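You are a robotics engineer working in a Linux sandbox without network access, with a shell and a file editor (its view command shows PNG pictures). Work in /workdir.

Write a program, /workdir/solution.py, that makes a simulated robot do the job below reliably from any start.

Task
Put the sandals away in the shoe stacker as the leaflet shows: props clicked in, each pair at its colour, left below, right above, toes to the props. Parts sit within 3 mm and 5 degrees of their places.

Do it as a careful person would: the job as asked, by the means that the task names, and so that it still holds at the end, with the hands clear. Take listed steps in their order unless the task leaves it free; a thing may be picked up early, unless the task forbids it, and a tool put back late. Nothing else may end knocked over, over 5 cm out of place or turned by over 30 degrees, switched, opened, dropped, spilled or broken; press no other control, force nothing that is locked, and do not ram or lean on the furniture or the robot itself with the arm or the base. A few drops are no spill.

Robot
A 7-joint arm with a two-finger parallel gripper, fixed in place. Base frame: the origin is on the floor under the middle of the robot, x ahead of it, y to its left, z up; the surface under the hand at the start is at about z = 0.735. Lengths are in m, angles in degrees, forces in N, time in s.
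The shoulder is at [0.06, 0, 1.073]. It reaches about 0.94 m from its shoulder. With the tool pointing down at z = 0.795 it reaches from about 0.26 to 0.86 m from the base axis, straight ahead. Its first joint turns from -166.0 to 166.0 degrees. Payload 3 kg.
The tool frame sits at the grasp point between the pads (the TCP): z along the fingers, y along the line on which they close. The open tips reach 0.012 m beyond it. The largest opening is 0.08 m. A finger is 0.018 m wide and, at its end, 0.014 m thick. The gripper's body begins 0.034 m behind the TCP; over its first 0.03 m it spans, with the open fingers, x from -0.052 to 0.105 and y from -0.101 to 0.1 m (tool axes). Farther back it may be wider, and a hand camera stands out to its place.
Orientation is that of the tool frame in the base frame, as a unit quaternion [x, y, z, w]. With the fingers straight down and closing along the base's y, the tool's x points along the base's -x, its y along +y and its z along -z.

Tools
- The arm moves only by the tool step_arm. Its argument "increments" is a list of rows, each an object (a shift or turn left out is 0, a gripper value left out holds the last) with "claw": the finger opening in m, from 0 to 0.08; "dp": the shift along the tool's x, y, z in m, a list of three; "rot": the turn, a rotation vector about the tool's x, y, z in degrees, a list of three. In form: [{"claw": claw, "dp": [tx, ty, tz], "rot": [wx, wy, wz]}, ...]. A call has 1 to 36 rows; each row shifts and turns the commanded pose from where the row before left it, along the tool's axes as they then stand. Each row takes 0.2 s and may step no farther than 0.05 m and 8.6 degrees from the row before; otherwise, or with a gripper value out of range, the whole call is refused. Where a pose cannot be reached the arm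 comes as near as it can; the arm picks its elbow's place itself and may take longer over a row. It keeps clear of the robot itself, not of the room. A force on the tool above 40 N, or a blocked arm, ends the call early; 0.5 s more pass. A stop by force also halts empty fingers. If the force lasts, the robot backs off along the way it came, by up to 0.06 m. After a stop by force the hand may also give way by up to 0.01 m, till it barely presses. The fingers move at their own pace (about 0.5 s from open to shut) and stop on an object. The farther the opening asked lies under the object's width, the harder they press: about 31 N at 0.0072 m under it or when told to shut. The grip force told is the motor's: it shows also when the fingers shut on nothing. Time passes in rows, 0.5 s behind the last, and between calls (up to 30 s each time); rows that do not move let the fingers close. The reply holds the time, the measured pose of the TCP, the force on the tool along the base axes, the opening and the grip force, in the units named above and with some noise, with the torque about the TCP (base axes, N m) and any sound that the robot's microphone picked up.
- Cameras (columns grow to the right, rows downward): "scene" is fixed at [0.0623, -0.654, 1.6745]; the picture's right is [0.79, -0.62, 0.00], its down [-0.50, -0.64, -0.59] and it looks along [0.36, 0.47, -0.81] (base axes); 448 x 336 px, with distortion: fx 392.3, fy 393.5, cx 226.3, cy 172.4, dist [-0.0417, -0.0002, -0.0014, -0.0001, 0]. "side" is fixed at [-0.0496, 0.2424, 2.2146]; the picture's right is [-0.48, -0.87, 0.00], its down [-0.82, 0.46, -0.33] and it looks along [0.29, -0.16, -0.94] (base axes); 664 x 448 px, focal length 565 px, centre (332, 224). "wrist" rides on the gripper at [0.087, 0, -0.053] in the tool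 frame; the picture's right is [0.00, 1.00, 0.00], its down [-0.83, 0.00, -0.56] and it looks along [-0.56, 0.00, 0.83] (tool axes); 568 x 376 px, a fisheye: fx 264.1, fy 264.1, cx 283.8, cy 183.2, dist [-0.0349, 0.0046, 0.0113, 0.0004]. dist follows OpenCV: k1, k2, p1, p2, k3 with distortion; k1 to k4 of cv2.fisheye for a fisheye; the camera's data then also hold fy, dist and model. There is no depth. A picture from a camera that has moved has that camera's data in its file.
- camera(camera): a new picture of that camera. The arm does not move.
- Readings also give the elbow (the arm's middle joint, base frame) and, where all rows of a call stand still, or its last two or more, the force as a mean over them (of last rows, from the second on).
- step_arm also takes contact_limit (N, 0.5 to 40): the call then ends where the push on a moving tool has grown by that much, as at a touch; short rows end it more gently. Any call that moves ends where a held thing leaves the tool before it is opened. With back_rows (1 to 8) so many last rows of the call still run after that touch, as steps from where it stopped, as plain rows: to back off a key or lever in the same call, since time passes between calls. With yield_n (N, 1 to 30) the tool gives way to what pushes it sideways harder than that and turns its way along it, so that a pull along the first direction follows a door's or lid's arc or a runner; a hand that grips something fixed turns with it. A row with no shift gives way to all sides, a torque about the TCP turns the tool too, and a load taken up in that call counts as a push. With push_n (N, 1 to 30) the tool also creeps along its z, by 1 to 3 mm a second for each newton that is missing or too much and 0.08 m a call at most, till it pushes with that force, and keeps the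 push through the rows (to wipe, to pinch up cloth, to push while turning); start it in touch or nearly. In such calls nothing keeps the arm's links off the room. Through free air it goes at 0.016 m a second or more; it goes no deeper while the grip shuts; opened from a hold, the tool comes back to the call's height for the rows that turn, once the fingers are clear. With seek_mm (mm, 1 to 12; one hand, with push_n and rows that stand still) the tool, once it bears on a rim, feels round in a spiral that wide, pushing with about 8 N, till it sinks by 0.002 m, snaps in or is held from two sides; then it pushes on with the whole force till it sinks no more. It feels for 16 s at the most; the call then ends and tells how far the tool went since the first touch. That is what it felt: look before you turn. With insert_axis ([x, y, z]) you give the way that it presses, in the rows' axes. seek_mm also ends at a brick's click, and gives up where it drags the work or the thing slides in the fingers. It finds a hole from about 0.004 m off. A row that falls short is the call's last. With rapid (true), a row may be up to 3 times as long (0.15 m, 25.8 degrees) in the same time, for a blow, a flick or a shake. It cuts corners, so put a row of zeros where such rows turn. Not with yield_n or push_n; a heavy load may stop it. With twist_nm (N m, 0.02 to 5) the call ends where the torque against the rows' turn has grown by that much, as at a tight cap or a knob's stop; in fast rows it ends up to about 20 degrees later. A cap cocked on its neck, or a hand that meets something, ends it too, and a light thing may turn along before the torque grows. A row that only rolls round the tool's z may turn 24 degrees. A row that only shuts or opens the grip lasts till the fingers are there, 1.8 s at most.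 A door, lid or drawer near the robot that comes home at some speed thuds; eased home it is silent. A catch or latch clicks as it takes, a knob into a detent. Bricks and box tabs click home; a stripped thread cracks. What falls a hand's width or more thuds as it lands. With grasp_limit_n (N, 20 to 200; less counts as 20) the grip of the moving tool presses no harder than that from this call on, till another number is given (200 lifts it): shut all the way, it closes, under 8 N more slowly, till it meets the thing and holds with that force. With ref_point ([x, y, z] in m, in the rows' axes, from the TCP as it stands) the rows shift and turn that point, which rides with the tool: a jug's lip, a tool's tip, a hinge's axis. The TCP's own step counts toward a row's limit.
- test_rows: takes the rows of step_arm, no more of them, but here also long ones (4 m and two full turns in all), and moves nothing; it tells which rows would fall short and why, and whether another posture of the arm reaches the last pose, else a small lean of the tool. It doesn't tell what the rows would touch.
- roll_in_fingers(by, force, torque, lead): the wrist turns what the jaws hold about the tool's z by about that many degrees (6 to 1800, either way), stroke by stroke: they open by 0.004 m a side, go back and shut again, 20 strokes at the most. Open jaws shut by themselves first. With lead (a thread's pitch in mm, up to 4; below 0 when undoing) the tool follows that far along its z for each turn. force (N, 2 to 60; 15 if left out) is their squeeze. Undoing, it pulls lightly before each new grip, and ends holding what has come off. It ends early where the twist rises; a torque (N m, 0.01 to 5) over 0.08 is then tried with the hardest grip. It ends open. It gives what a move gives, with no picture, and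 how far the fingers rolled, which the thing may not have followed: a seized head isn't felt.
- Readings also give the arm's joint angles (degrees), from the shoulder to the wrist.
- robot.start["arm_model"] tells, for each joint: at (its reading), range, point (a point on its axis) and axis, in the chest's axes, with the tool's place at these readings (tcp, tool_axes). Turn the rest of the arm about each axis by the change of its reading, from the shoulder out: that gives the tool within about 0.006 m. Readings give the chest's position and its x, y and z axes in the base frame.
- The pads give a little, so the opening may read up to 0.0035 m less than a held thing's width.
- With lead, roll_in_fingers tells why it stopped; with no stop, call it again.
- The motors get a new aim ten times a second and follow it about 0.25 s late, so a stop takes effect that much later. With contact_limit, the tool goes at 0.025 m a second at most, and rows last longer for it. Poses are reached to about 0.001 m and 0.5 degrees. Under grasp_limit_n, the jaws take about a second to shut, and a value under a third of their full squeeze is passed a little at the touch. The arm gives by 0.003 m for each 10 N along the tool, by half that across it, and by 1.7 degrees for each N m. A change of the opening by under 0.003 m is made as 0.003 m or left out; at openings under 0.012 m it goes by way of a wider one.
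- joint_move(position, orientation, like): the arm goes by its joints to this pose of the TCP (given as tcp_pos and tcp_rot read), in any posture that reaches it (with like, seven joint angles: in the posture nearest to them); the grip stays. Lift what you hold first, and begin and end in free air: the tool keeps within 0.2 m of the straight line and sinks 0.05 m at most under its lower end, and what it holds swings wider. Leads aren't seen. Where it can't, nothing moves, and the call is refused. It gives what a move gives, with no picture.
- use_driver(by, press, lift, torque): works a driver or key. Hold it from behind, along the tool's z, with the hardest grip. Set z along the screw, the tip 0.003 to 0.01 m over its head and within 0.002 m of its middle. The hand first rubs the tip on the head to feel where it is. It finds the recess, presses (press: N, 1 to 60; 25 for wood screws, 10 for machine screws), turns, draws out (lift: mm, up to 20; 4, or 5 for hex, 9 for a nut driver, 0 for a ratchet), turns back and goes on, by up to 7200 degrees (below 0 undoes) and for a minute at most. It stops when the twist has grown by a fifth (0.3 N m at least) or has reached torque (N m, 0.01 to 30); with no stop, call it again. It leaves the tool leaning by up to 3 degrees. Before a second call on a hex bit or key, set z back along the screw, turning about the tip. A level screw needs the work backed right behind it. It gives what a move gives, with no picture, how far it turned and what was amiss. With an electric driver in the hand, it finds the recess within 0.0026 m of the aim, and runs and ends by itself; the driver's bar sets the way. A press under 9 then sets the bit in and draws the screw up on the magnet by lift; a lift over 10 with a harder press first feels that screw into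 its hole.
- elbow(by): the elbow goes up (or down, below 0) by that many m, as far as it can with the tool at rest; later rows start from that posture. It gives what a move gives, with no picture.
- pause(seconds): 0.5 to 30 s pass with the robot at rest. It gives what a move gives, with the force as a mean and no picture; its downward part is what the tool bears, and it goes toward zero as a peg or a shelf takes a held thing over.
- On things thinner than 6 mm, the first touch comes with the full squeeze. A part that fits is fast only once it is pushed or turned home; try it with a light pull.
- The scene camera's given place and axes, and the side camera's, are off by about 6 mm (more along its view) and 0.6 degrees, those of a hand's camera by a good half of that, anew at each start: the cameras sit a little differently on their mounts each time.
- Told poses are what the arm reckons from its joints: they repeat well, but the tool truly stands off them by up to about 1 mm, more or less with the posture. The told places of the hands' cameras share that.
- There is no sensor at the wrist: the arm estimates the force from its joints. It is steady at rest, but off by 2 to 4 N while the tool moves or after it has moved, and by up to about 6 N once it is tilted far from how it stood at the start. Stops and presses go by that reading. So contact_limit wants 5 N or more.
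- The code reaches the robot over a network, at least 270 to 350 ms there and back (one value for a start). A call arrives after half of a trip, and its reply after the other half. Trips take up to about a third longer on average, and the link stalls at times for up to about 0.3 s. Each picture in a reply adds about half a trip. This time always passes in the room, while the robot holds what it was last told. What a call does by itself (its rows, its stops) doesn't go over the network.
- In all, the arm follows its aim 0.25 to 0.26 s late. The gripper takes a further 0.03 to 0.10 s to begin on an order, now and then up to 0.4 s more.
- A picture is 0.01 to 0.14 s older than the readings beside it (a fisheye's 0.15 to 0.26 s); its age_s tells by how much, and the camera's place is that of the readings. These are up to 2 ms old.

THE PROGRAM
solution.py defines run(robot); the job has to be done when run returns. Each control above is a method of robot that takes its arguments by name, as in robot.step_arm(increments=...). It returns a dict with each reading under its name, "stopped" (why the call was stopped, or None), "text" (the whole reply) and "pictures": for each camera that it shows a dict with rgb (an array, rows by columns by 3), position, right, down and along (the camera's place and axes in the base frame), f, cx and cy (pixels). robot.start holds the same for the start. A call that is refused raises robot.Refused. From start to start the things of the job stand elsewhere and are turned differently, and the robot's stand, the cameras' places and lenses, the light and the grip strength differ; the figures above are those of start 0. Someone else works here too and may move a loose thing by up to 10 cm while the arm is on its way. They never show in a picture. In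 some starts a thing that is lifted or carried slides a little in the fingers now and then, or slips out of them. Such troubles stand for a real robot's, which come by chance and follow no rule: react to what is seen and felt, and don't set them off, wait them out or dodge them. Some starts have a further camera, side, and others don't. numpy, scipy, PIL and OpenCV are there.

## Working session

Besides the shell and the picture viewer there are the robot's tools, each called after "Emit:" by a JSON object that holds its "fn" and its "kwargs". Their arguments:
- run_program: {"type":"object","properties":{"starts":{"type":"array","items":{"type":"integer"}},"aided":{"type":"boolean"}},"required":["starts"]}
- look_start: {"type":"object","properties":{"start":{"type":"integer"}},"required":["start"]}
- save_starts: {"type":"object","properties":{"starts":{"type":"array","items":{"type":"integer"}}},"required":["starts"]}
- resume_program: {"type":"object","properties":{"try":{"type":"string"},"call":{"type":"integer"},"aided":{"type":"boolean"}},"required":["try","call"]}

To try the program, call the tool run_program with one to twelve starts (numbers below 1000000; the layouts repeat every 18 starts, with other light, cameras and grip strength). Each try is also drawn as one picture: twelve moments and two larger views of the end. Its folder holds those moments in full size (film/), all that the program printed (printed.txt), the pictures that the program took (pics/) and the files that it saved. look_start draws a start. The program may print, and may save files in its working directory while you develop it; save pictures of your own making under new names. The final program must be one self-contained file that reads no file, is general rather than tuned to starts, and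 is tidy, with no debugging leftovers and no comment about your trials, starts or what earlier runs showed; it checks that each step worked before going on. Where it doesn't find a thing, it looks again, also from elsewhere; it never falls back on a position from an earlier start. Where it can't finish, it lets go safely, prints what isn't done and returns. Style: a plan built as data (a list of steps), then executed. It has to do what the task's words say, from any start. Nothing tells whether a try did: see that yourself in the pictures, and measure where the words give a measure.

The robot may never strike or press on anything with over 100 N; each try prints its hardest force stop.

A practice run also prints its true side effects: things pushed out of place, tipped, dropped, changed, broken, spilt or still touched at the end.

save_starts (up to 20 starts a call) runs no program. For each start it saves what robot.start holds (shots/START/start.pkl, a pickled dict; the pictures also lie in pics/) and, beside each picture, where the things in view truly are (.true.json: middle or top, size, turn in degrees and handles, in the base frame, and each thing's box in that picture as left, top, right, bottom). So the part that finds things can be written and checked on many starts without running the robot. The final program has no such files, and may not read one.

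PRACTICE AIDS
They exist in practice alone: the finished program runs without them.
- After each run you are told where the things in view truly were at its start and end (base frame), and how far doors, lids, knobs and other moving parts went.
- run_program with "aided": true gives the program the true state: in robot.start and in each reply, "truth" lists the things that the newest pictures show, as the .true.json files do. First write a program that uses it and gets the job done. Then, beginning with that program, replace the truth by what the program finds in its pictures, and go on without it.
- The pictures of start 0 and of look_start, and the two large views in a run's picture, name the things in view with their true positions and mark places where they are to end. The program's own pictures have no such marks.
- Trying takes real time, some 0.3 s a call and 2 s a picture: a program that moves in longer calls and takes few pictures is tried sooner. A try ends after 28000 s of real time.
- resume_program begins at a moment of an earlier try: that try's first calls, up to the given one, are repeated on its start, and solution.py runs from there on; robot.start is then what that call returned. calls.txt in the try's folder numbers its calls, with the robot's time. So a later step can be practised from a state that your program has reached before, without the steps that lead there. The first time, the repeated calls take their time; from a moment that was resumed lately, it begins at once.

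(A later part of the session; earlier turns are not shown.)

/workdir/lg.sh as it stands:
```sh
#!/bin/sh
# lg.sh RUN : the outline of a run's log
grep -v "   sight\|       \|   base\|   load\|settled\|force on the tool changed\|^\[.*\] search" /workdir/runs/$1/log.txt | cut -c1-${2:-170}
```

```bash
cd /workdir; for s in 147 148 150 155 160 161; do cp runs/021_start$s/cases.pkl cases/021_start$s.pkl; done; ./lg.sh 021_start161 200 | tail -22; grep "left blue sandal (" runs/021_start161/log.txt | cut -c1-200
```

```text
[101 p24 212.0]  lined up [-0.5 -0.2 10.   0.2  0.1  0.1] [  19.   32.   26.  128.  -32.   26. -154.]
[102 p24 214.7]  lowered True [-0.4 -0.1  0.9  0.2  0.2  0.1]
[106 p25 218.8]  INSPECT left yellow sandal yellow True [-0.5  0.1 -0.2  0.5  0.3 -1.4]
[106 p25 218.8] STEP left red sandal red
[106 p25 218.8]  approach left red sandal [  75.8 -423.7  -15.5   78.9    0.4    0.1] grip [-21.    2.2  13.5  -0.    0.    0. ] lean 0 68 strain 1.1
[114 p26 234.3]  picked [0.2 0.4 0.6 0.1 0.1 0.3] w 34.9 f 12.3 [   7.   61.    6.   71.   -8.   49. -108.]
[125 p28 251.7]  lined up [-0.9 -0.  10.3 -0.2  0.2  0.1] [ 52.  30.   6. 126.  -5.  25.  17.]
[126 p28 253.6]  lowered True [ 0.4  0.1 -0.5  0.2 -0.  -0.3]
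[130 p29 257.5]  INSPECT left red sandal red True [ 0.   0.1  0.1 -0.1 -0.3 -0. ]
[130 p29 257.5] STEP left blue sandal blue
[130 p29 257.5] stopover left blue sandal (array([ 37.,  15.,  32., -90.,   0.,   0.]), array([ 88.5, 353.7, -14.5, -89.6,  -0. ,  -0. ])) 13.5s
[130 p29 257.5]  approach left blue sandal [158.2 347.1 -17.8 146.9   3.4   1.1] grip [ 37.  15.  32. -90.   0.   0.] lean 4 51 strain 4.3
[136 p31 281.8] TROUBLE <run_path>.Trouble: the left blue sandal is not where it was [302.7 753.2 907.6 101.1  -0.1   0.3] w 56.1
[137 p31 283.6] SURVEY
[170 p42 338.3] STEP left blue sandal blue
[170 p42 338.3] stopover left blue sandal None 7.7s
[170 p42 338.3] TROUBLE <run_path>.Stuck: the hand cannot get at the left blue sandal [ 625.6  162.4 1008.2   44.8  -23.8    0.2] w 56.1
[171 p42 369.8] SURVEY
[195 p50 408.2] STEP left blue sandal blue
[195 p50 408.2] stopover left blue sandal None 11.8s
[195 p50 408.2] TROUBLE <run_path>.Stuck: the hand cannot get at the left blue sandal [ 625.9  162.6 1007.4   45.   -23.9    0. ] w 56.1
[196 p50 434.3] END cpu 142
[ 28 p9  47.2]       left blue sandal (array([160.7, 343.2, -17.8, 146.5,   3.4,   1.1]), '', 'err [-1.  -0.1 -0.5] yaw -0.6 tilt 3.6/4')
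[130 p29 257.5] stopover left blue sandal (array([ 37.,  15.,  32., -90.,   0.,   0.]), array([ 88.5, 353.7, -14.5, -89.6,  -0. ,  -0. ])) 13.5s
[170 p42 338.3]       left blue sandal (array([229.1, 335.1, -23.7, 143.1,  -0.4,  -1.1]), '', 'err [-1.7 -0.9 -1.4] yaw -0.3 tilt 1.2/0')
[195 p50 408.2]       left blue sandal (array([228.3, 334.4, -23.5, 143. ,  -0.6,  -0.8]), '', 'err [-1.5  0.1 -1.2] yaw -0.4 tilt 1.0/0')
```

```bash
cd /workdir; for s in 147 150 160; do echo == $s; ./lg.sh 021_start$s 175 | grep "DROP\|TROUBLE\|TILTED\|stopover\|obstacle\|left the tool" | sed 's/<run_path>.//; s/the commanded pose is now the measured one//' ; done
```

```text
== 147
[ 37 p10  93.3] DROP prop row 13 of 21 [ -6.4 -52.1  66.5 -34.7   0.1  -0. ]
[ 38 p10  98.2] TROUBLE Trouble: it slipped out of the fingers [429.2 432.  877.6  17.1  -0.1  -0.2] w 79.4
[ 84 p22 201.1] DROP prop row 20 of 28 [80.7 -9.  58.5 34.2  0.1 -0. ]
[ 85 p22 207.1] TROUBLE Trouble: it slipped out of the fingers [456.3 505.7 868.7  71.8  -0.3   0.2] w 79.4
[122 p33 267.7] TILTED deck prop 90 [ -9.1 -37.7   6.4] -54.0 [0.757, 0.773]
[122 p33 267.7] stopover prop (array([ -7.8,   0. ,  58.6, 180. , -78.8,   0. ]), array([  31. , -374.4,  -14.5,   60. ,   -0. ,    0. ])) 8.8s
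[253 p58 542.6] DROP left red sandal row 11 of 15 [ -1.6 100.2  96.6   0.1   0.    0. ]
[254 p58 547.0] TROUBLE Trouble: it slipped out of the fingers [303.5 508.4 852.2  45.1  -0.1  -0.2] w 80.2
[363 p84 747.9] TROUBLE Trouble: the fingers met something at the deck [225.2 363.8 764.1 -45.3   0.1   0.6] w 65.7
[388 p92 788.9] stopover deck (array([-107.8,    1.6,   25.8,   90. ,  -11.3,    0. ]), array([-189.1,  -24.7,  -14.5,  -90. ,    0. ,   -0. ])) 59.9s
[415 p96 861.5] DROP deck row 19 of 24 [-20.9  -5.  106.5 -12.   11.1  -0. ]
[416 p96 867.0] TROUBLE Trouble: it slipped out of the fingers [372.4 431.1 874.9  39.1  12.   -0.4] w 80.2
[453 p107 925.3] stopover deck (array([-15. ,   0. ,  13.2,  -0. ,   0. ,   0. ]), array([-189.2,  -24.6,  -14.5,   90. ,   -0. ,    0. ])) 4.5s
[462 p108 968.9] DROP deck row 10 of 27 [-88.1 -15.4  97.4  21.2   0.4   7.6]
[463 p108 972.7] TROUBLE Trouble: it slipped out of the fingers [330.4 357.5 870.3  72.3   0.3   7.4] w 80.2
[500 p119 1031.8] TILTED stacker deck 5 [-79.4 -14.4  39.4] -29.0 [0.776, 0.819]
[500 p119 1031.8] stopover deck (array([-15. ,   0. ,  13.2,  -0. ,   0. ,   0. ]), array([-189.2,  -24.5,  -14.5,   90. ,   -0. ,    0. ])) 6.4s
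[530 p124 1112.4] DROP deck row 5 of 24 [-188.7  -24.2  103.3   90.     0.     0.1]
[531 p124 1115.2] TROUBLE Trouble: it slipped out of the fingers [285.5 290.1 875.5 135.   -0.2  -0.2] w 80.2
[578 p136 1224.6]    >> step_arm ['stopped in row 6: the held thing left the tool; '] F [-1.5, -0.1, -1.3]
[579 p136 1226.5] TROUBLE Trouble: it slipped out of the fingers [284.6 291.5 863.3 135.5   0.    0.3] w 0.0
[626 p148 1336.4]    >> step_arm ['stopped in row 6: the held thing left the tool; '] F [-1.9, 1.0, -0.6]
[627 p148 1338.2] TROUBLE Trouble: it slipped out of the fingers [288.3 288.3 862.8 133.3   0.1   0. ] w 0.0
[692 p164 1477.8]    >> step_arm ['stopped in row 6: the held thing left the tool; '] F [-1.4, -0.8, -1.8]
[693 p164 1479.7] TROUBLE Trouble: it slipped out of the fingers [ 227.8  593.9  870.5 -135.1  -11.8   -0.1] w 0.0
== 150
[ 76 p18 162.2]    >> step_arm ['heard: thud', 'stopped in row 20: the held thing left the tool; '] F [-2.2, -1.4, 0.5]
[ 77 p18 164.1] TROUBLE Trouble: it slipped out of the fingers [646.4  -6.4 865.    0.1 -12.4   0.2] w 0.0
[114 p29 222.1] TILTED deck prop 87 [ 143.6 -220.2   -6.1] 13.0 [0.734, 0.77]
[114 p29 222.1] stopover prop (array([ 7.8,  8.4, 32. , -0. , -0. , 90. ]), array([-169.1, -162.6,   -6.6,   90. ,   90. ,    0. ])) 244.3s
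[132 p32 282.8] stopover prop (array([ -7.4,   0. ,  45.1, 180. , -67.5,   0. ]), array([-169.1, -174.6,  -14.4,   60. ,   -0. ,    0. ])) 8.1s
[141 p33 305.2] DROP prop row 31 of 50 [-157.2 -204.    38.6  138.1  -33.6    0. ]
[142 p33 313.0] TROUBLE Trouble: it slipped out of the fingers [375.  -98.1 837.7 -46.8 -35.8  -0.4] w 80.1
[181 p44 376.4] TILTED deck prop 90 [-203.3 -165.9   -7.1] 52.0 [0.743, 0.759]
[181 p44 376.4] stopover prop (array([ -8.,   0.,  57., 180., -90.,   0.]), array([-169.1, -174.7,  -14.4,   30. ,   -0. ,    0. ])) 6.1s
[192 p45 424.9] DROP prop row 19 of 22 [-157.9 -190.1   34.9   30.    -0.     0. ]
[193 p45 430.4] TROUBLE Trouble: it slipped out of the fingers [ 368.8  -84.2  850.4 -150.7  -89.9    0. ] w 79.4
[230 p56 491.5] TILTED deck prop 90 [-189.3 -131.9   19.9] -76.0 [0.743, 0.813]
[230 p56 491.5] stopover prop (array([ -0. , -22.4,  57. ,  90. ,  11.2,   0. ]), array([-149.1, -149.7,  -14.5,   -0. ,   -0. ,   -0. ])) 4.6s
[276 p64 591.2] TROUBLE Trouble: the fingers missed the left yellow sandal [371.9 469.5 762.3  85.4   0.1   3. ] w 44.4
[312 p73 663.0]    >> step_arm ['stopped in row 27: the held thing left the tool; '] F [-3.2, 0.3, 0.1]
[313 p73 664.8] TROUBLE Trouble: it slipped out of the fingers [581.6  92.2 826.7  -0.1   0.3   0.3] w 43.6
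[359 p85 746.6] DROP left yellow sandal row 4 of 15 [ 1.3 -1.8 88.1 11.6 -0.4 -0.6]
[360 p85 749.0] TROUBLE Trouble: it slipped out of the fingers [525.4  88.8 877.5  11.6  -0.8  -0.6] w 80.1
[406 p97 835.3] DROP left yellow sandal row 7 of 15 [  2.    0.  123.4  11.3  -0.3  -0.2]
[407 p97 838.7] TROUBLE Trouble: it slipped out of the fingers [524.6  91.7 895.5   5.6  -0.4  -0.3] w 80.1
[453 p109 929.1] DROP left yellow sandal row 11 of 16 [ -0.  -0. 114.  -0.  -0.   0.]
[454 p109 933.4] TROUBLE Trouble: it slipped out of the fingers [523.8  93.5 868.4  -0.3  -0.2   0.2] w 80.1
[525 p127 1071.4]    >> step_arm ['stopped in row 30: the held thing left the tool; '] F [-3.9, 0.2, 0.9]
[526 p127 1073.2] TROUBLE Trouble: it slipped out of the fingers [524.   -5.6 815.4 179.5  -0.2  -0. ] w 31.0
[577 p140 1171.3] DROP left blue sandal row 4 of 14 [  -2.4 -102.4   88.6   -1.9   -0.6   -0.2]
[578 p140 1174.2] TROUBLE Trouble: it slipped out of the fingers [522.3  -7.5 877.7  -1.9  -0.7   0.1] w 79.4
== 160
[ 37 p10  92.3] DROP prop row 8 of 21 [-113.9 -103.6   67.    69.2   -0.    -0.2]
[ 38 p10  95.7] TROUBLE Trouble: it slipped out of the fingers [425.8 213.8 875.9 107.4  -0.4  -0.6] w 79.4
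[ 99 p29 229.4] TILTED deck prop 90 [-560.1 -258.5 -750.1] -147.0 [0.0, 0.016]
[141 p37 338.1] TROUBLE Stuck: no prop is to be seen [410.3 470.8 883.   44.4  -0.5  -0.5] w 75.6
[199 p56 464.7] TILTED deck prop 90 [-560.6 -258.3 -750.1] -147.0 [0.0, 0.016]
[199 p56 464.7] TROUBLE Stuck: no prop is to be seen [102.3 587.1 997.5 114.9 -22.    0. ] w 75.6
```

View /workdir/runs/021_start161/film.png

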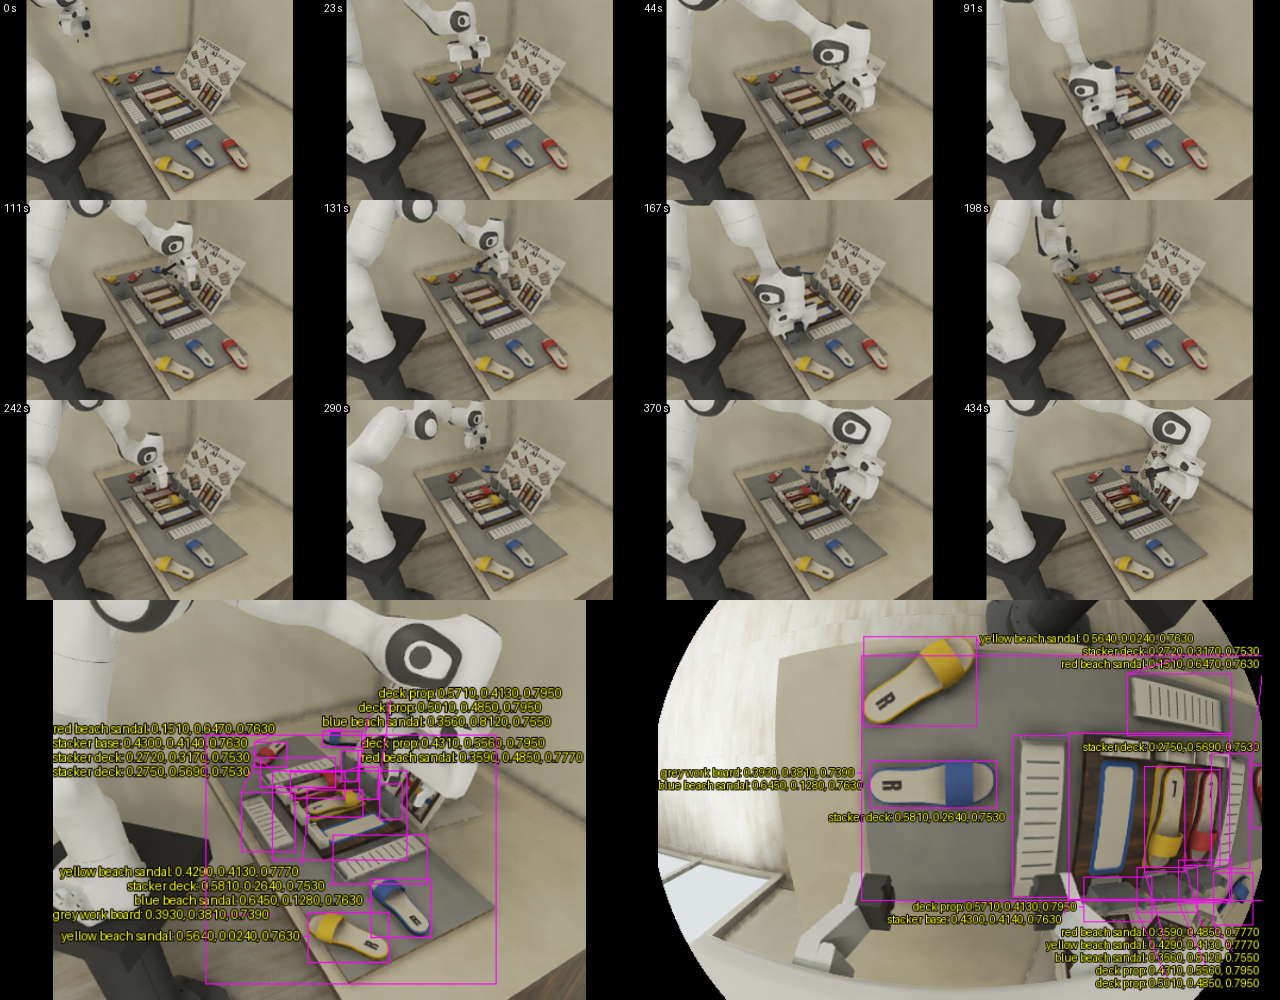

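```bash
cd /workdir && wc -l src/*.py && cat src/d_arm.py
```

```text
  121 src/a_geometry.py
  176 src/b_shapes.py
  226 src/c_vision.py
  201 src/d_arm.py
  340 src/e_scene.py
  351 src/f_hand.py
  147 src/g_job.py
 1562 total


# ----------------------------------------------------------------------------------------- arm

# A hand pose has its origin at the TCP, z from the fingers to the wrist and the camera towards -x.
TO_TOOL = np.diag([-1.0, 1.0, -1.0, 1.0])
PALM = boxes((-52, 52, -101, 101, 34, 100), (-108, -52, -45, 45, 34, 90), (-50, 50, -50, 50, 100, 260))
FOLDED = 168


class Trouble(Exception):
    """Something has not gone as planned, and things may lie otherwise than was thought."""


class OutOfReach(Trouble):
    """The arm cannot go where it was to go."""


class Stuck(Trouble):
    """There is no way on, unless another look shows things otherwise."""


def fingers(opening):
    h = opening / 2
    return boxes(*[span for s in (-1, 1) for span in ((-9, 9, s * h, s * (h + 14), -12, 10),
                                                      (-10, 10, s * h, s * (h + 22), 10, 22),
                                                      (-12, 12, s * (h + 4), s * (h + 32), 22, 36))])


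class Linkage:
    """The arm's joints, for telling which poses it reaches, and how."""

    def __init__(self, start):
        model, chest, tool = start['arm_model'], np.eye(4), np.eye(4)
        chest[:3] = np.c_[np.array(start['chest axes']).T, np.array(start['chest position']) * 1000]
        tool[:3] = np.c_[Rotation.from_matrix(np.array(model['tool_axes']).T).as_matrix(),
                         np.array(model['tcp']) * 1000]
        self.at, self.hand = np.array(model['at']), chest @ tool @ TO_TOOL
        self.low, self.high = (np.array(model['range']) + (3, -3)).T
        self.low[3], self.high[3] = 42, FOLDED + 5
        self.points = apply(chest, np.array(model['point']) * 1000)
        self.axes = np.array(model['axis']) @ chest[:3, :3].T

    def forward(self, joints):
        """The hand's pose, and each joint's axis and a point on it."""
        T, axes, points = np.eye(4), [], []
        turns = nudge(np.c_[np.zeros((7, 3)), self.axes * (joints - self.at)[:, None]])
        for turn, axis, point in zip(turns, self.axes, self.points):
            axes.append(T[:3, :3] @ axis)
            points.append(T[:3, :3] @ point + T[:3, 3])
            turn[:3, 3] = point - turn[:3, :3] @ point
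            T = T @ turn
        return T @ self.hand, np.array(axes), np.array(points)

    def polar(self, T):
        """A pose's distance from the first joint's axis, and its bearing."""
        x, y = T[:2, 3] - self.points[0, :2]
        return np.hypot(x, y), np.degrees(np.arctan2(y, x))

    def solve(self, hand):
        """Joint angles that give this hand pose with the elbow well up, or None."""
        bearing = self.polar(hand @ pose(z=200))[1]
        last = (bearing - heading(hand) + 225) % 360 - 225
        joints = rest = np.clip([bearing, 20, 0, 115, 0, 55, last], self.low, self.high)
        for k in range(40):
            T, axes, points = self.forward(joints)
            miss = np.r_[hand[:3, 3] - T[:3, 3], 5 * T[:3, :3] @ offset(T, hand)[3:]]
            if k > 8 and norm(miss) < 0.5:
                return joints
            J = np.vstack([np.radians(np.cross(axes, T[:3, 3] - points)).T, 5 * axes.T])
            pull = (rest - joints) * (0.05, 0.05, 0.5, 0, 0.25, 0, 0) * (k < 8)
            free = np.ones(7)
            for _ in range(2):
                step = np.linalg.solve((J * free).T @ (J * free) + 0.03 * np.eye(7),
                                       free * (J.T @ miss + 0.03 * pull))
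                free = free * ((joints > self.low) | (step > 0)) * ((joints < self.high) | (step < 0))
            joints = np.clip(joints + step * min(1, 25 / abs(step).max()), self.low, self.high)
        return None

    def twist(self, joints):
        """How awkward a posture is: the elbow swung out or tightly folded, the wrist straight or at its limit."""
        if joints is None:
            return np.inf
        return (max(0, abs(joints[2]) - 20) / 50 + max(0, joints[3] - FOLDED) + max(0, 15 - joints[5]) / 20
                + 1.5 * (not self.low[6] + 5 < joints[6] < self.high[6] - 5))

    def eased(self, T):
        """The pose, moved outwards or inwards if the wrist would be too close to the shoulder or too far from it."""
        wrist = T @ pose(z=200)
        distance, bearing = self.polar(wrist)
        least = np.interp(self.points[1, 2] - wrist[2, 3], (-200, -100, 40, 95), (280, 325, 325, 250))
        shoulder = apply(inv(wrist), self.points[1:2])[0]
        stretch = np.hypot(norm(shoulder[:2]) - 88, shoulder[2] - 7)
        return pose(*pose(yaw=bearing)[:3, 0] * (max(0, least - distance) - max(0, stretch - 695))) @ T

    def forearm(self, joints):
        """Boxes round the wrist joint and the forearm."""
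        elbow, wrist = self.forward(joints)[2][3:5]
        places = [pose(*(wrist + share * (elbow - wrist))) for share in (0, 0.25, 0.5)]
        return np.array(places) @ boxes((-55, 55) * 3)


def between(start, goal, turn=None, step=30.0):
    """Poses at even steps on the straight way to the goal, turning by `turn` about the vertical."""
    turn = wrap(heading(goal) - heading(start)) if turn is None else turn
    lean = offset(pose(yaw=turn) @ start, goal) * (0, 0, 0, 1, 1, 1)
    shift = goal[:3, 3] - start[:3, 3]
    count = int(np.ceil(max(norm(shift) / step, (abs(turn) + norm(lean)) / 7, 1)))
    path = []
    for share in np.arange(1, count + 1) / count:
        path.append(pose(yaw=share * turn) @ start @ nudge(share * lean))
        path[-1][:3, 3] = start[:3, 3] + share * shift
    return path


class Arm:
    """Moves the hand from where it was last measured, and watches over what it holds."""

    def __init__(self, robot):
        self.robot, self.linkage = robot, Linkage(robot.start)
        self.holding, self.sounds, self.stopped = False, '', ''
        self.read(robot.start)

    def read(self, reply):
        tool = np.eye(4)
        tool[:3] = np.c_[Rotation.from_quat(reply['tcp_rot']).as_matrix(), np.array(reply['tcp_pos']) * 1000]
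        self.hand, self.joints = tool @ TO_TOOL, np.array(reply['joint angles'])
        self.opening, self.squeeze = reply['grip_width'] * 1000, reply['grasp_force']
        self.sounds += ''.join(row for row in reply['text'].splitlines() if row.startswith('heard'))

    def has_something(self):
        """Whether the fingers press on anything. A doubtful reading is taken a second time."""
        if self.squeeze < 2 or 'left the tool' in self.stopped:
            self.read(self.robot.pause(seconds=1))
        return self.squeeze >= 2 and self.opening > 1.2

    def rows(self, path):
        steps = [offset(A @ TO_TOOL, B @ TO_TOOL) for A, B in zip([self.hand, *path], path)]
        return [{'dp': (step[:3] / 1000).tolist(), 'rot': step[3:].tolist()} for step in steps]

    def send(self, rows, **options):
        """Run the rows; False if they were stopped."""
        for first in range(0, len(rows), 36):
            reply = self.robot.step_arm(increments=rows[first:first + 36], **options)
            self.read(reply)
            self.stopped = reply['stopped'] or 'out of reach' * ('out of reach' in reply['text'])
            if self.holding and not self.has_something():
                raise Trouble('it slipped out of the fingers')
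            if self.stopped:
                return False
        return True

    def can_follow(self, path):
        return 'fall short' not in self.robot.test_rows(increments=self.rows(path[::-1][::len(path) // 36 + 1][::-1]))['text']

    def follow(self, path):
        """Go along the path; a stop for a part that turns out to be still held does not end it."""
        for _ in range(4):
            if self.send(self.rows(path)):
                return
            if self.stopped == 'out of reach':
                raise OutOfReach('the arm fell short of its way')
            if 'left the tool' not in self.stopped:
                break
            nearest = np.argmin([norm(offset(self.hand, T)) for T in path])
            path = between(self.hand, path[nearest]) + path[nearest + 1:]
        raise Trouble('the arm was stopped on its way')

    def glide(self, goal):
        self.follow(between(self.hand, goal, step=20))

    def settle(self, goal):
        """Go to a pose nearby, and take out what the arm falls short of it."""
        for _ in range(6):
            miss = offset(self.hand, goal)
            if norm(miss[:2]) < 0.55 and abs(miss[2]) < 1.5 and norm(miss[3:]) < 0.45:
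                break
            self.glide(goal if norm(miss) > 2.5 else self.hand @ nudge(0.6 * miss))

    def feel(self, goal, force, step=4.0):
        """Go slowly to the goal; False if the hand meets something first."""
        return self.send(self.rows(between(self.hand, goal, step=step)), contact_limit=force)

    def set_fingers(self, opening):
        self.send([{'claw': opening / 1000}])

    def swing(self, goal):
        """Go to a pose by the joints, if there is such a way, which also brings the elbow up."""
        joints, tool = self.linkage.solve(goal), goal @ TO_TOOL
        with suppress(self.robot.Refused):
            self.read(self.robot.joint_move(position=(tool[:3, 3] / 1000).tolist(),
                                            orientation=Rotation.from_matrix(tool[:3, :3]).as_quat().tolist(),
                                            like=(self.joints if joints is None else joints).tolist()))

    def turns(self, goal):
        """The two ways round to the goal's heading, first the one that suits the last joint."""
        short = wrap(heading(goal) - heading(self.hand))
        joints = self.linkage.solve(goal)
        bearings = wrap(self.linkage.polar(goal)[1] - self.linkage.polar(self.hand)[1])
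        suits = short if joints is None else bearings + self.joints[6] - joints[6]
        return sorted((short, short - np.copysign(360, short)), key=lambda turn: abs(turn - suits))
```

```bash
cd /workdir && cat src/e_scene.py
```

```text
# --------------------------------------------------------------------------------------- scene

TABLE_Z = 735.0
BOARD_Z, BAY_Z = TABLE_Z + 8, TABLE_Z + 22.5

# pose: the hand in the part's frame. opening, closing, parting: what the fingers are told before, for and
# after the grip. foam: the width of what they squash, if anything. cost: how much less good it is than the best.
# arc: further poses through which the hand goes, with the part swivelling between its pads, to lay it down.
Grip = namedtuple('Grip', 'pose opening closing parting foam cost arc', defaults=[0, 0, ()])
# pose: midway between two faces, with its y axis across them. width: their distance. soft: whether they give.
Pinch = namedtuple('Pinch', 'pose width soft', defaults=[False])
# grips: for putting it in. pinches: where else it can be held. rests: the attitudes in which it may lie, upright
# first. twins: poses of it that are as good. echoes: wrong poses that look much like the right one.
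# sag: extra room to leave under it when it is carried. upenders: grips for turning it over.
Kind = namedtuple('Kind', 'name shape grips pinches rests twins echoes sag upenders', defaults=[()])
TILTS = [pose(), *(pose(pitch=pitch) for pitch in (-15, 15)), *(pose(roll=roll) for roll in (-80, -50, -25, 25, 50, 80))]


def leaning(x, y, z, pitches):
    """Hand poses over a point, facing either way; a leaning hand is raised so that its tips go no deeper."""
    return [pose(x, y, z + 9 * abs(np.sin(np.radians(p))) + 12 * (np.cos(np.radians(p)) - 1), yaw, p)
            for p in pitches for yaw in (0, 180)]


def ranked(grips, worst):
    return [grip._replace(cost=worst * rank / len(grips)) for rank, grip in enumerate(grips)]


def prop_kind():
    grips = [Grip(pose(z=z, pitch=pitch), 80, 0, 76) for pitch in (0, -12, 12) for z in (52, 58)]
    pinches = [*(Pinch(pose(z=z), 69.4) for z in (57, 42, 26)), Pinch(pose(z=5), 39.3),
               *(Pinch(pose(0, y, z, yaw=90), 15.1) for y in (0, -22, 22) for z in (55, 40, 25)),
               *(Pinch(pose(0, y, 32, roll=90), 64.1) for y in (0, -10, 10))]
    rests = [pose(), pose(37, 0, 7.8, pitch=90), pose(0, 37, 35, roll=90)]
    return Kind('prop', PROP, ranked(grips, 1), pinches, rests, [pose(), pose(yaw=180)], [], 20)


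def deck_kind():
    grips = [Grip(G, opening, 0, 66) for opening in (74, 66) for x in (-15, -5, -27, 6, -40, 18, -53, 32, -65, 45)
             for G in leaning(x, 0, 13.2, (0, -12, 12, -25))]
    pinches = [*(Pinch(pose(x, 0, 5), 57.6) for x in range(-96, 97, 32)),
               *(Pinch(pose(-107.8, y, z, yaw=90), 5.6) for y in (0, -17, 17) for z in (14.5, 18))]
    echoes = [pose(x, yaw=yaw) @ pose(-3.6 * (yaw > 0)) for yaw in (0, 180) for x in (0, -20, 20)][1:]
    return Kind('deck', DECK, ranked(grips, 9), pinches, [pose()], [pose()], echoes, 30)


def sandal_kind(colour, side):
    grips = [Grip(G, opening, 31, 56, 44.8) for opening in (68, 56) for x in (-21, -37, -8, -53)
             for G in leaning(x, 2.2 * side, 13.5, (0, -12, 12, -25))]
    grips += [Grip(G, 76, 44, 70, 57.5) for G in leaning(36, 0, 19, (0, -15, 15, -30))]
    pinches = [*(Pinch(pose(x, 2.2 * side, 6), 44.8, True) for x in (-56, -35, -14)), Pinch(pose(36, 0, 12), 57.5, True),
               *(Pinch(pose(37, y, z, yaw=90), 33) for y, z in ((0, 33), (-15, 30), (15, 30)))]
    arc = [pose(-80, pitch=rise) @ pose(132, 0, 14, pitch=-rise - lean)
           for rise, lean in ((70, 82), (55, 82), (42, 80), (28, 60), (14, 38), (0, 15))]
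    upenders = [Grip(pose(52, 0, 14, pitch=pitch), 76, 43, 70, 56.5, 0, arc) for pitch in (-128, -136, -144)]
    name = f"{'left' if side > 0 else 'right'} {colour} sandal"
    return Kind(name, sandal_shape(COLOURS[colour], side), ranked(grips, 9), pinches,
                [pose(), pose(0, 0, 33, pitch=14.5, roll=180)], [pose()], [], 30, upenders)


def all_grips(kind):
    """The usual grips, and those at each pinch from all round, for a part that lies awkwardly."""
    grips, middle = list(kind.grips), kind.shape.solids[:, :3, 3].mean(0)
    for pinch, (depth, shallow), (margin, narrow) in product(kind.pinches, ((2, 0), (8, 1)), ((18, 0), (8, 1.5))):
        opening, foam = min(pinch.width + margin, 80), pinch.width * pinch.soft
        cost = 4 + shallow + narrow + norm(pinch.pose[:3, 3] - middle) / 60
        grips += [Grip(pinch.pose @ pose(yaw=yaw, pitch=pitch) @ pose(z=depth), opening,
                       max(foam - 13.5, 0), min(opening, pinch.width + 15), foam, cost)
                  for yaw in (0, 180) for pitch in np.arange(0, 360, 11.25)]
    return grips


def grips_for(kind, rest):
    """The grips in which a part can be put on a flat top in this attitude."""
    body = np.concatenate([PALM, fingers(80)])
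    return [grip._replace(cost=grip.cost + leaning_cost(rest @ grip.pose)) for grip in all_grips(kind)
            if corners(rest @ grip.pose @ body)[:, 2].min() > -2]


def leaning_cost(hand):
    return (slant(hand) / 45) ** 2


class Part:
    """A thing to be put in. Once it is seated, by a step of the plan, it rides with the base.

    last is where it was before it was lost; drift is how far off its aim it comes to lie when it is let go.
    """

    def __init__(self, kind):
        self.kind, self.pose, self.last, self.seated, self.clicked = kind, None, None, None, False
        self.drift = np.zeros(6)

    def solids(self):
        return self.pose @ self.kind.shape.solids

    def lose(self):
        """Note that it is no longer where it was."""
        self.pose, self.last, self.seated, self.clicked = None, self.pose, None, False


def merit(shape, T, share, count, views):
    """How well a fitted pose is borne out, by its edges and its colours (0 to 1)."""
    shape = facing(shape, T)
    weights = np.array([abs(weight) for _, _, weight in shape.patches])
    return 0.7 * share * min(1, count / 45) + 0.3 * likeness(shape, T[None], views)[0] @ weights / weights.sum()


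def misfit(A, B):
    """The distance and the angle between two poses of a part. Height, which pictures tell least well, counts half."""
    miss = offset(A, B)
    return norm(miss[:3] * (1, 1, 0.5)), norm(miss[3:])


class Scene:
    """Where the base, the board, the leaflet and the parts are, as far as the pictures have shown."""

    def __init__(self):
        self.base = self.board = self.leaflet = self.grey = None
        self.mount, self.bays = np.eye(4), {}
        kinds = [prop_kind()] * 3 + [deck_kind()] * 3 + [sandal_kind(c, s) for c in COLOURS for s in (1, -1)]
        self.parts = [Part(kind) for kind in kinds]

    def others(self, *but):
        return [part for part in self.parts if part.pose is not None and part not in but]

    def lost(self):
        return [part for part in self.parts if part.pose is None]

    def solids(self, *but):
        """The boxes of everything that stands on the board, but for the parts named."""
        fixed = [T @ shape.solids for T, shape in ((self.base, BASE), (self.leaflet, LEAFLET)) if T is not None]
        return np.concatenate([np.zeros((0, 4, 4)), *fixed, *(part.solids() for part in self.others(*but))])

    def over(self, solids, *but, depth=5.0):
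        """The parts that reach this far into or over these boxes, but for those named."""
        above = np.concatenate([pose(z=z) @ solids for z in range(5, 90, 6)])
        return [part for part in self.others(*but) if not part.clicked and gap(part.solids(), above) < -depth
                and (not part.seated or part.solids()[:, 2, 3].min() > solids[:, 2, 3].min())]

    def ground(self):
        """The boxes of the table, the board and the wall at the table's left end."""
        if self.board is None:
            return boxes((250, 1200, -900, 900, 0, TABLE_Z))
        table = boxes((-200, 600, -900, 700, -60, -8), (-600, 600, 585, 700, -60, 600))
        return self.board @ np.concatenate([BOARD.solids, table])

    def stacker(self):
        """The base and the parts seated on it, as one shape."""
        whole = joined((BASE, pose()), *((p.kind.shape, inv(self.base) @ p.pose) for p in self.others() if p.seated))
        patches = [(points[~hidden(points + 2 * UP, 2000 * UP, whole.solids)], tint, weight)
                   for points, tint, weight in whole.patches if weight > 0]
        return whole._replace(patches=[patch for patch in patches if len(patch[0])])

    def move_base(self, seen):
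        """Take over where on the board the base was seen, and what is seated on it."""
        base = pose(*seen[:2, 3], self.base[2, 3], heading(seen))
        for part in self.others():
            if part.seated:
                part.pose = base @ inv(self.base) @ part.pose
        self.base = base

    def sight_base(self, views):
        """The base's pose as these views show it, or None if it is not about where it was."""
        loose = [box for part in self.others() if not part.seated for box in part.solids()]
        T, share, count = fit(self.stacker(), self.base, views, (4, 4, 1.5, 0.3, 0.3, 1.5), loose,
                              (14, 8, 5, 3, 3, 2, 2))
        if count < 60 or share < 0.5:
            return None
        self.move_base(T)
        return T

    def find_base(self, views, frame, half):
        """Search the views for the base; True if it is found."""
        shape = BASE if self.base is None else self.stacker()
        found = []
        for _, T in Survey(views, frame, half).candidates(shape, np.eye(4), 4, turns=72):
            T = home_in(shape, T, views, np.array((5, 5, 1, 0.1, 0.1, 3)))
            found.append(fit(shape, T, views, (8, 8, 5, 0.5, 0.5, 4), reaches=(8, 6, 4, 3, 3, 2)))
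        T, share, count = max(found, key=lambda result: result[1])
        if share < 0.55 or count < 200:
            return False
        if self.base is None:
            self.base = at_height(T, BAY_Z)
        self.move_base(T)
        return True

    def calibrate(self, views):
        """Find how the camera sits on its mount, from views of the base with the hand turned about."""
        marks, sightings = lattice((-100, 0, 100), (-130, 0, 130), (0,)), []
        for view in views:
            T, share, count = fit(BASE, self.base, [view], (8, 8, 5, 1, 1, 2), reaches=(14, 8, 5, 3, 3, 2, 2))
            if share > 0.6 and count > 300:
                sightings.append((view, view.project(apply(T, marks)), view.sees(apply(T, marks))))

        def misses(x):
            points = apply(self.base @ pose(*x[6:]), marks)
            rows = [(view.project(points, view.told @ nudge(x[:6])) - at)[seen] for view, at, seen in sightings]
            return np.r_[np.concatenate(rows, None), x[:3] / 6, x[3:6] / 0.6, self.base[2, 3] + x[8] - BAY_Z]

        if len(sightings) < 4:
            return False
        best = least_squares(misses, np.zeros(10), loss='soft_l1', f_scale=0.5)
        if np.median(abs(best.fun)) > 0.6:
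            return False
        self.mount, self.base = nudge(best.x[:6]), self.base @ pose(*best.x[6:])
        for view in views:
            view.camera = view.told @ self.mount
        return True

    def read_colours(self, views):
        """Take the grey of the board beside the base, and then each bay's colour; True if all three show."""
        beside = apply(self.base, lattice(range(-200, 110, 10), [*range(-440, -165, 10), *range(170, 445, 10)], (-14.5,)))
        colours = np.vstack([sample(blurred(view.picture, 0.7), view.project(beside)[None])[0][view.sees(beside)]
                             for view in views])
        self.grey = np.percentile(colours, 40, axis=0)
        for _ in range(3):
            self.grey = np.median(colours[abs(np.log((colours + 3) / (self.grey + 3))).max(1) < 0.25], axis=0)
        for view in views:
            view.classify(self.grey)
        frame = Shape(None, [(BAY_FRAME, tint, 1) for tint in COLOURS.values()], None)
        marks = likeness(frame, np.array([self.base @ pose(y=y) for y in BAYS]), views)
        bays = {list(COLOURS)[row.argmax()]: y for row, y in zip(marks, BAYS)}
        self.bays = bays if len(bays) == len(BAYS) else {}
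        return bool(self.bays)

    def find_board_and_leaflet(self, views):
        """Search for both near the base; True if both are found."""
        guess = home_in(BOARD, self.base @ pose(-50, 0, -14.5), views, np.array((30, 30, 0.1, 0.1, 0.1, 4)))
        self.board, share, _ = fit(BOARD, guess, views, (20, 20, 0.1, 0.1, 0.1, 3), self.solids(), (16, 12, 8, 5, 3, 3))
        found = []
        for _, T in Survey(views, self.board @ pose(300, -80, -8), (200, 360)).candidates(LEAFLET, pose(yaw=-40), 8, 16, 80):
            T = home_in(LEAFLET, T, views, np.array((4, 4, 0.1, 0.1, 0.1, 4)))
            found.append(fit(LEAFLET, T, views, (5, 5, 1, 0.3, 0.3, 5)))
        T, leaflet_share, count = max(found, key=lambda result: result[1])
        if leaflet_share > 0.7 and count > 60:
            self.leaflet = T
        return share > 0.4 and self.leaflet is not None

    def sight(self, part, guess, views, doubt, echoes=True, reaches=(12, 8, 5, 3, 3, 2, 2)):
        """Fit a part from a guess and from its echoes: the best pose, its share of edges found, their count."""
        kind, others = part.kind, self.solids(part)
        best = fit(kind.shape, guess, views, doubt, others, reaches)
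        if echoes and kind.echoes:
            fits = [best] + [fit(kind.shape, best[0] @ E, views, doubt, others, (4, 3, 2)) for E in kind.echoes]
            best = max(fits, key=lambda f: merit(kind.shape, *f, views) + 0.03 * (f is fits[0]))
        return best

    def is_gone(self, part, views):
        """Whether the views show that the part is not where it was."""
        _, share, count = self.sight(part, part.pose, views, (1.5, 1.5, 1, 1, 1, 1.5), False, (5, 3, 2))
        return count > 50 and share < 0.35

    def check(self, views):
        """Follow the parts that are still about where they were, and forget where the others were."""
        for part in sorted(self.others(), key=lambda part: -part.pose[2, 3]):
            if part.clicked or (part.seated and self.over(part.solids(), part)):
                continue
            T, share, count = self.sight(part, part.pose, views, (3, 3, 1, 1.5, 1.5, 3), reaches=(6, 4, 3, 2, 2))
            distance, angle = misfit(part.pose, T)
            if count >= 60 and share < 0.5:
                part.lose()
            elif count >= 60 and (not part.seated or distance > 1.8 or angle > 3):
                part.pose, part.seated = T, None

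    def trace(self, part, survey, attitudes, doubt):
        """Fit a part from the poses that a survey offers, the likeliest first; yields each merit and pose."""
        shape, views = part.kind.shape, survey.views
        guesses = [guess for attitude in attitudes for guess in survey.candidates(shape, attitude, 10)]
        tried = np.zeros((1, *shape.patches[0][0].shape))
        for _, guess in sorted(guesses, key=lambda guess: -guess[0]):
            points = apply(guess, shape.patches[0][0])
            if norm(tried - points, axis=2).mean(1).min() > 12 and self.could_lie(part, guess, 10):
                tried = np.concatenate([tried, [points]])
                T, share, count = self.sight(part, home_in(shape, guess, views, doubt), views, doubt)
                yield merit(shape, T, share, count, views) * (count > 80 and self.could_lie(part, T, 5)), T

    def search_board(self, views):
        """Look for the parts whose places are not known, flat on the board."""
        survey, doubt = Survey(views, self.board @ pose(80), (300, 620)), np.array((4, 4, 1.5, 1.5, 1.5, 5))
        found = [(mark, T, part.kind) for part in {part.kind.name: part for part in self.lost()}.values()
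                 for mark, T in self.trace(part, survey, part.kind.rests[:1], doubt)]
        for mark, T, kind in sorted(found, key=lambda result: -result[0]):
            waiting = [part for part in self.lost() if part.kind is kind]
            if waiting and mark > 0.62 and self.could_lie(waiting[0], T, 5):
                waiting[0].pose = T

    def search_stray(self, part, views, least):
        """Look for a part that may lie anyhow on anything, first near its last place."""
        kind, doubt = part.kind, np.array((5, 5, 7, 10, 10, 7))
        attitudes = [raised(T, z - corners(T @ kind.shape.solids)[:, 2].min())
                     for T in (tilt @ rest for rest in kind.rests for tilt in TILTS) for z in range(0, 91, 15)]
        alike = [box for other in self.others() if other.kind is kind for box in other.solids()]
        views = [view.without([*alike, *self.leaflet @ LEAFLET.solids]) for view in views]
        areas = [] if part.last is None else [(pose(*part.last[:2, 3], BOARD_Z), (160, 160))]
        best = None
        for area in [*areas, (self.board @ pose(80), (300, 620))]:
            for count, (mark, T) in enumerate(islice(self.trace(part, Survey(views, *area), attitudes, doubt), 160)):
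                if mark > least:
                    best, least = T, mark
                if least > 0.74 and count > 15:
                    return self.identify(best, views, part)
            least += 0.06 * (best is not None)
        if best is not None:
            self.identify(best, views, part)

    def identify(self, T, views, likeliest):
        """Give a pose at which something was found to the lost part that suits it best."""
        def suits(part):
            seen = self.sight(part, T, views, (2, 2, 2, 2, 2, 2), False)
            return merit(part.kind.shape, *seen, views) + 0.01 * (part is likeliest)

        max(self.lost(), key=suits).pose = T

    def search(self, views, least):
        """Look for the lost parts, from the top down, and accept what has at least this merit.

        A part whose last place is covered is taken to be still there.
        """
        if not self.others():
            self.search_board(views)
        for part in sorted(self.lost(), key=lambda part: 0 if part.last is None else -part.last[2, 3]):
            if part.pose is None and part.last is not None and self.over(part.last @ part.kind.shape.solids):
                part.pose = part.last
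            if part.pose is None:
                self.search_stray(part, views, least)

    def could_lie(self, part, T, slack):
        """Whether a lost part could lie at this pose: on something, and not in anything."""
        solids, ground, base = T @ part.kind.shape.solids, self.ground(), self.base @ BASE.solids
        core = T @ np.diag([0.88, 0.88, 1, 1]) @ part.kind.shape.solids
        if gap(core, np.concatenate([ground, base[:1], self.leaflet @ LEAFLET.solids])) < -slack:
            return False
        if any(gap(core, other.solids()) < -slack - 5 * (other.kind is not part.kind) for other in self.others()):
            return False
        known = [(other.last if other.pose is None else other.pose, other.kind.shape) for other in self.parts if other is not part]
        bearers = [place @ shape.solids for place, shape in known if place is not None]
        return gap(solids, np.concatenate([ground, base, *bearers])) < 1.5 * slack
```

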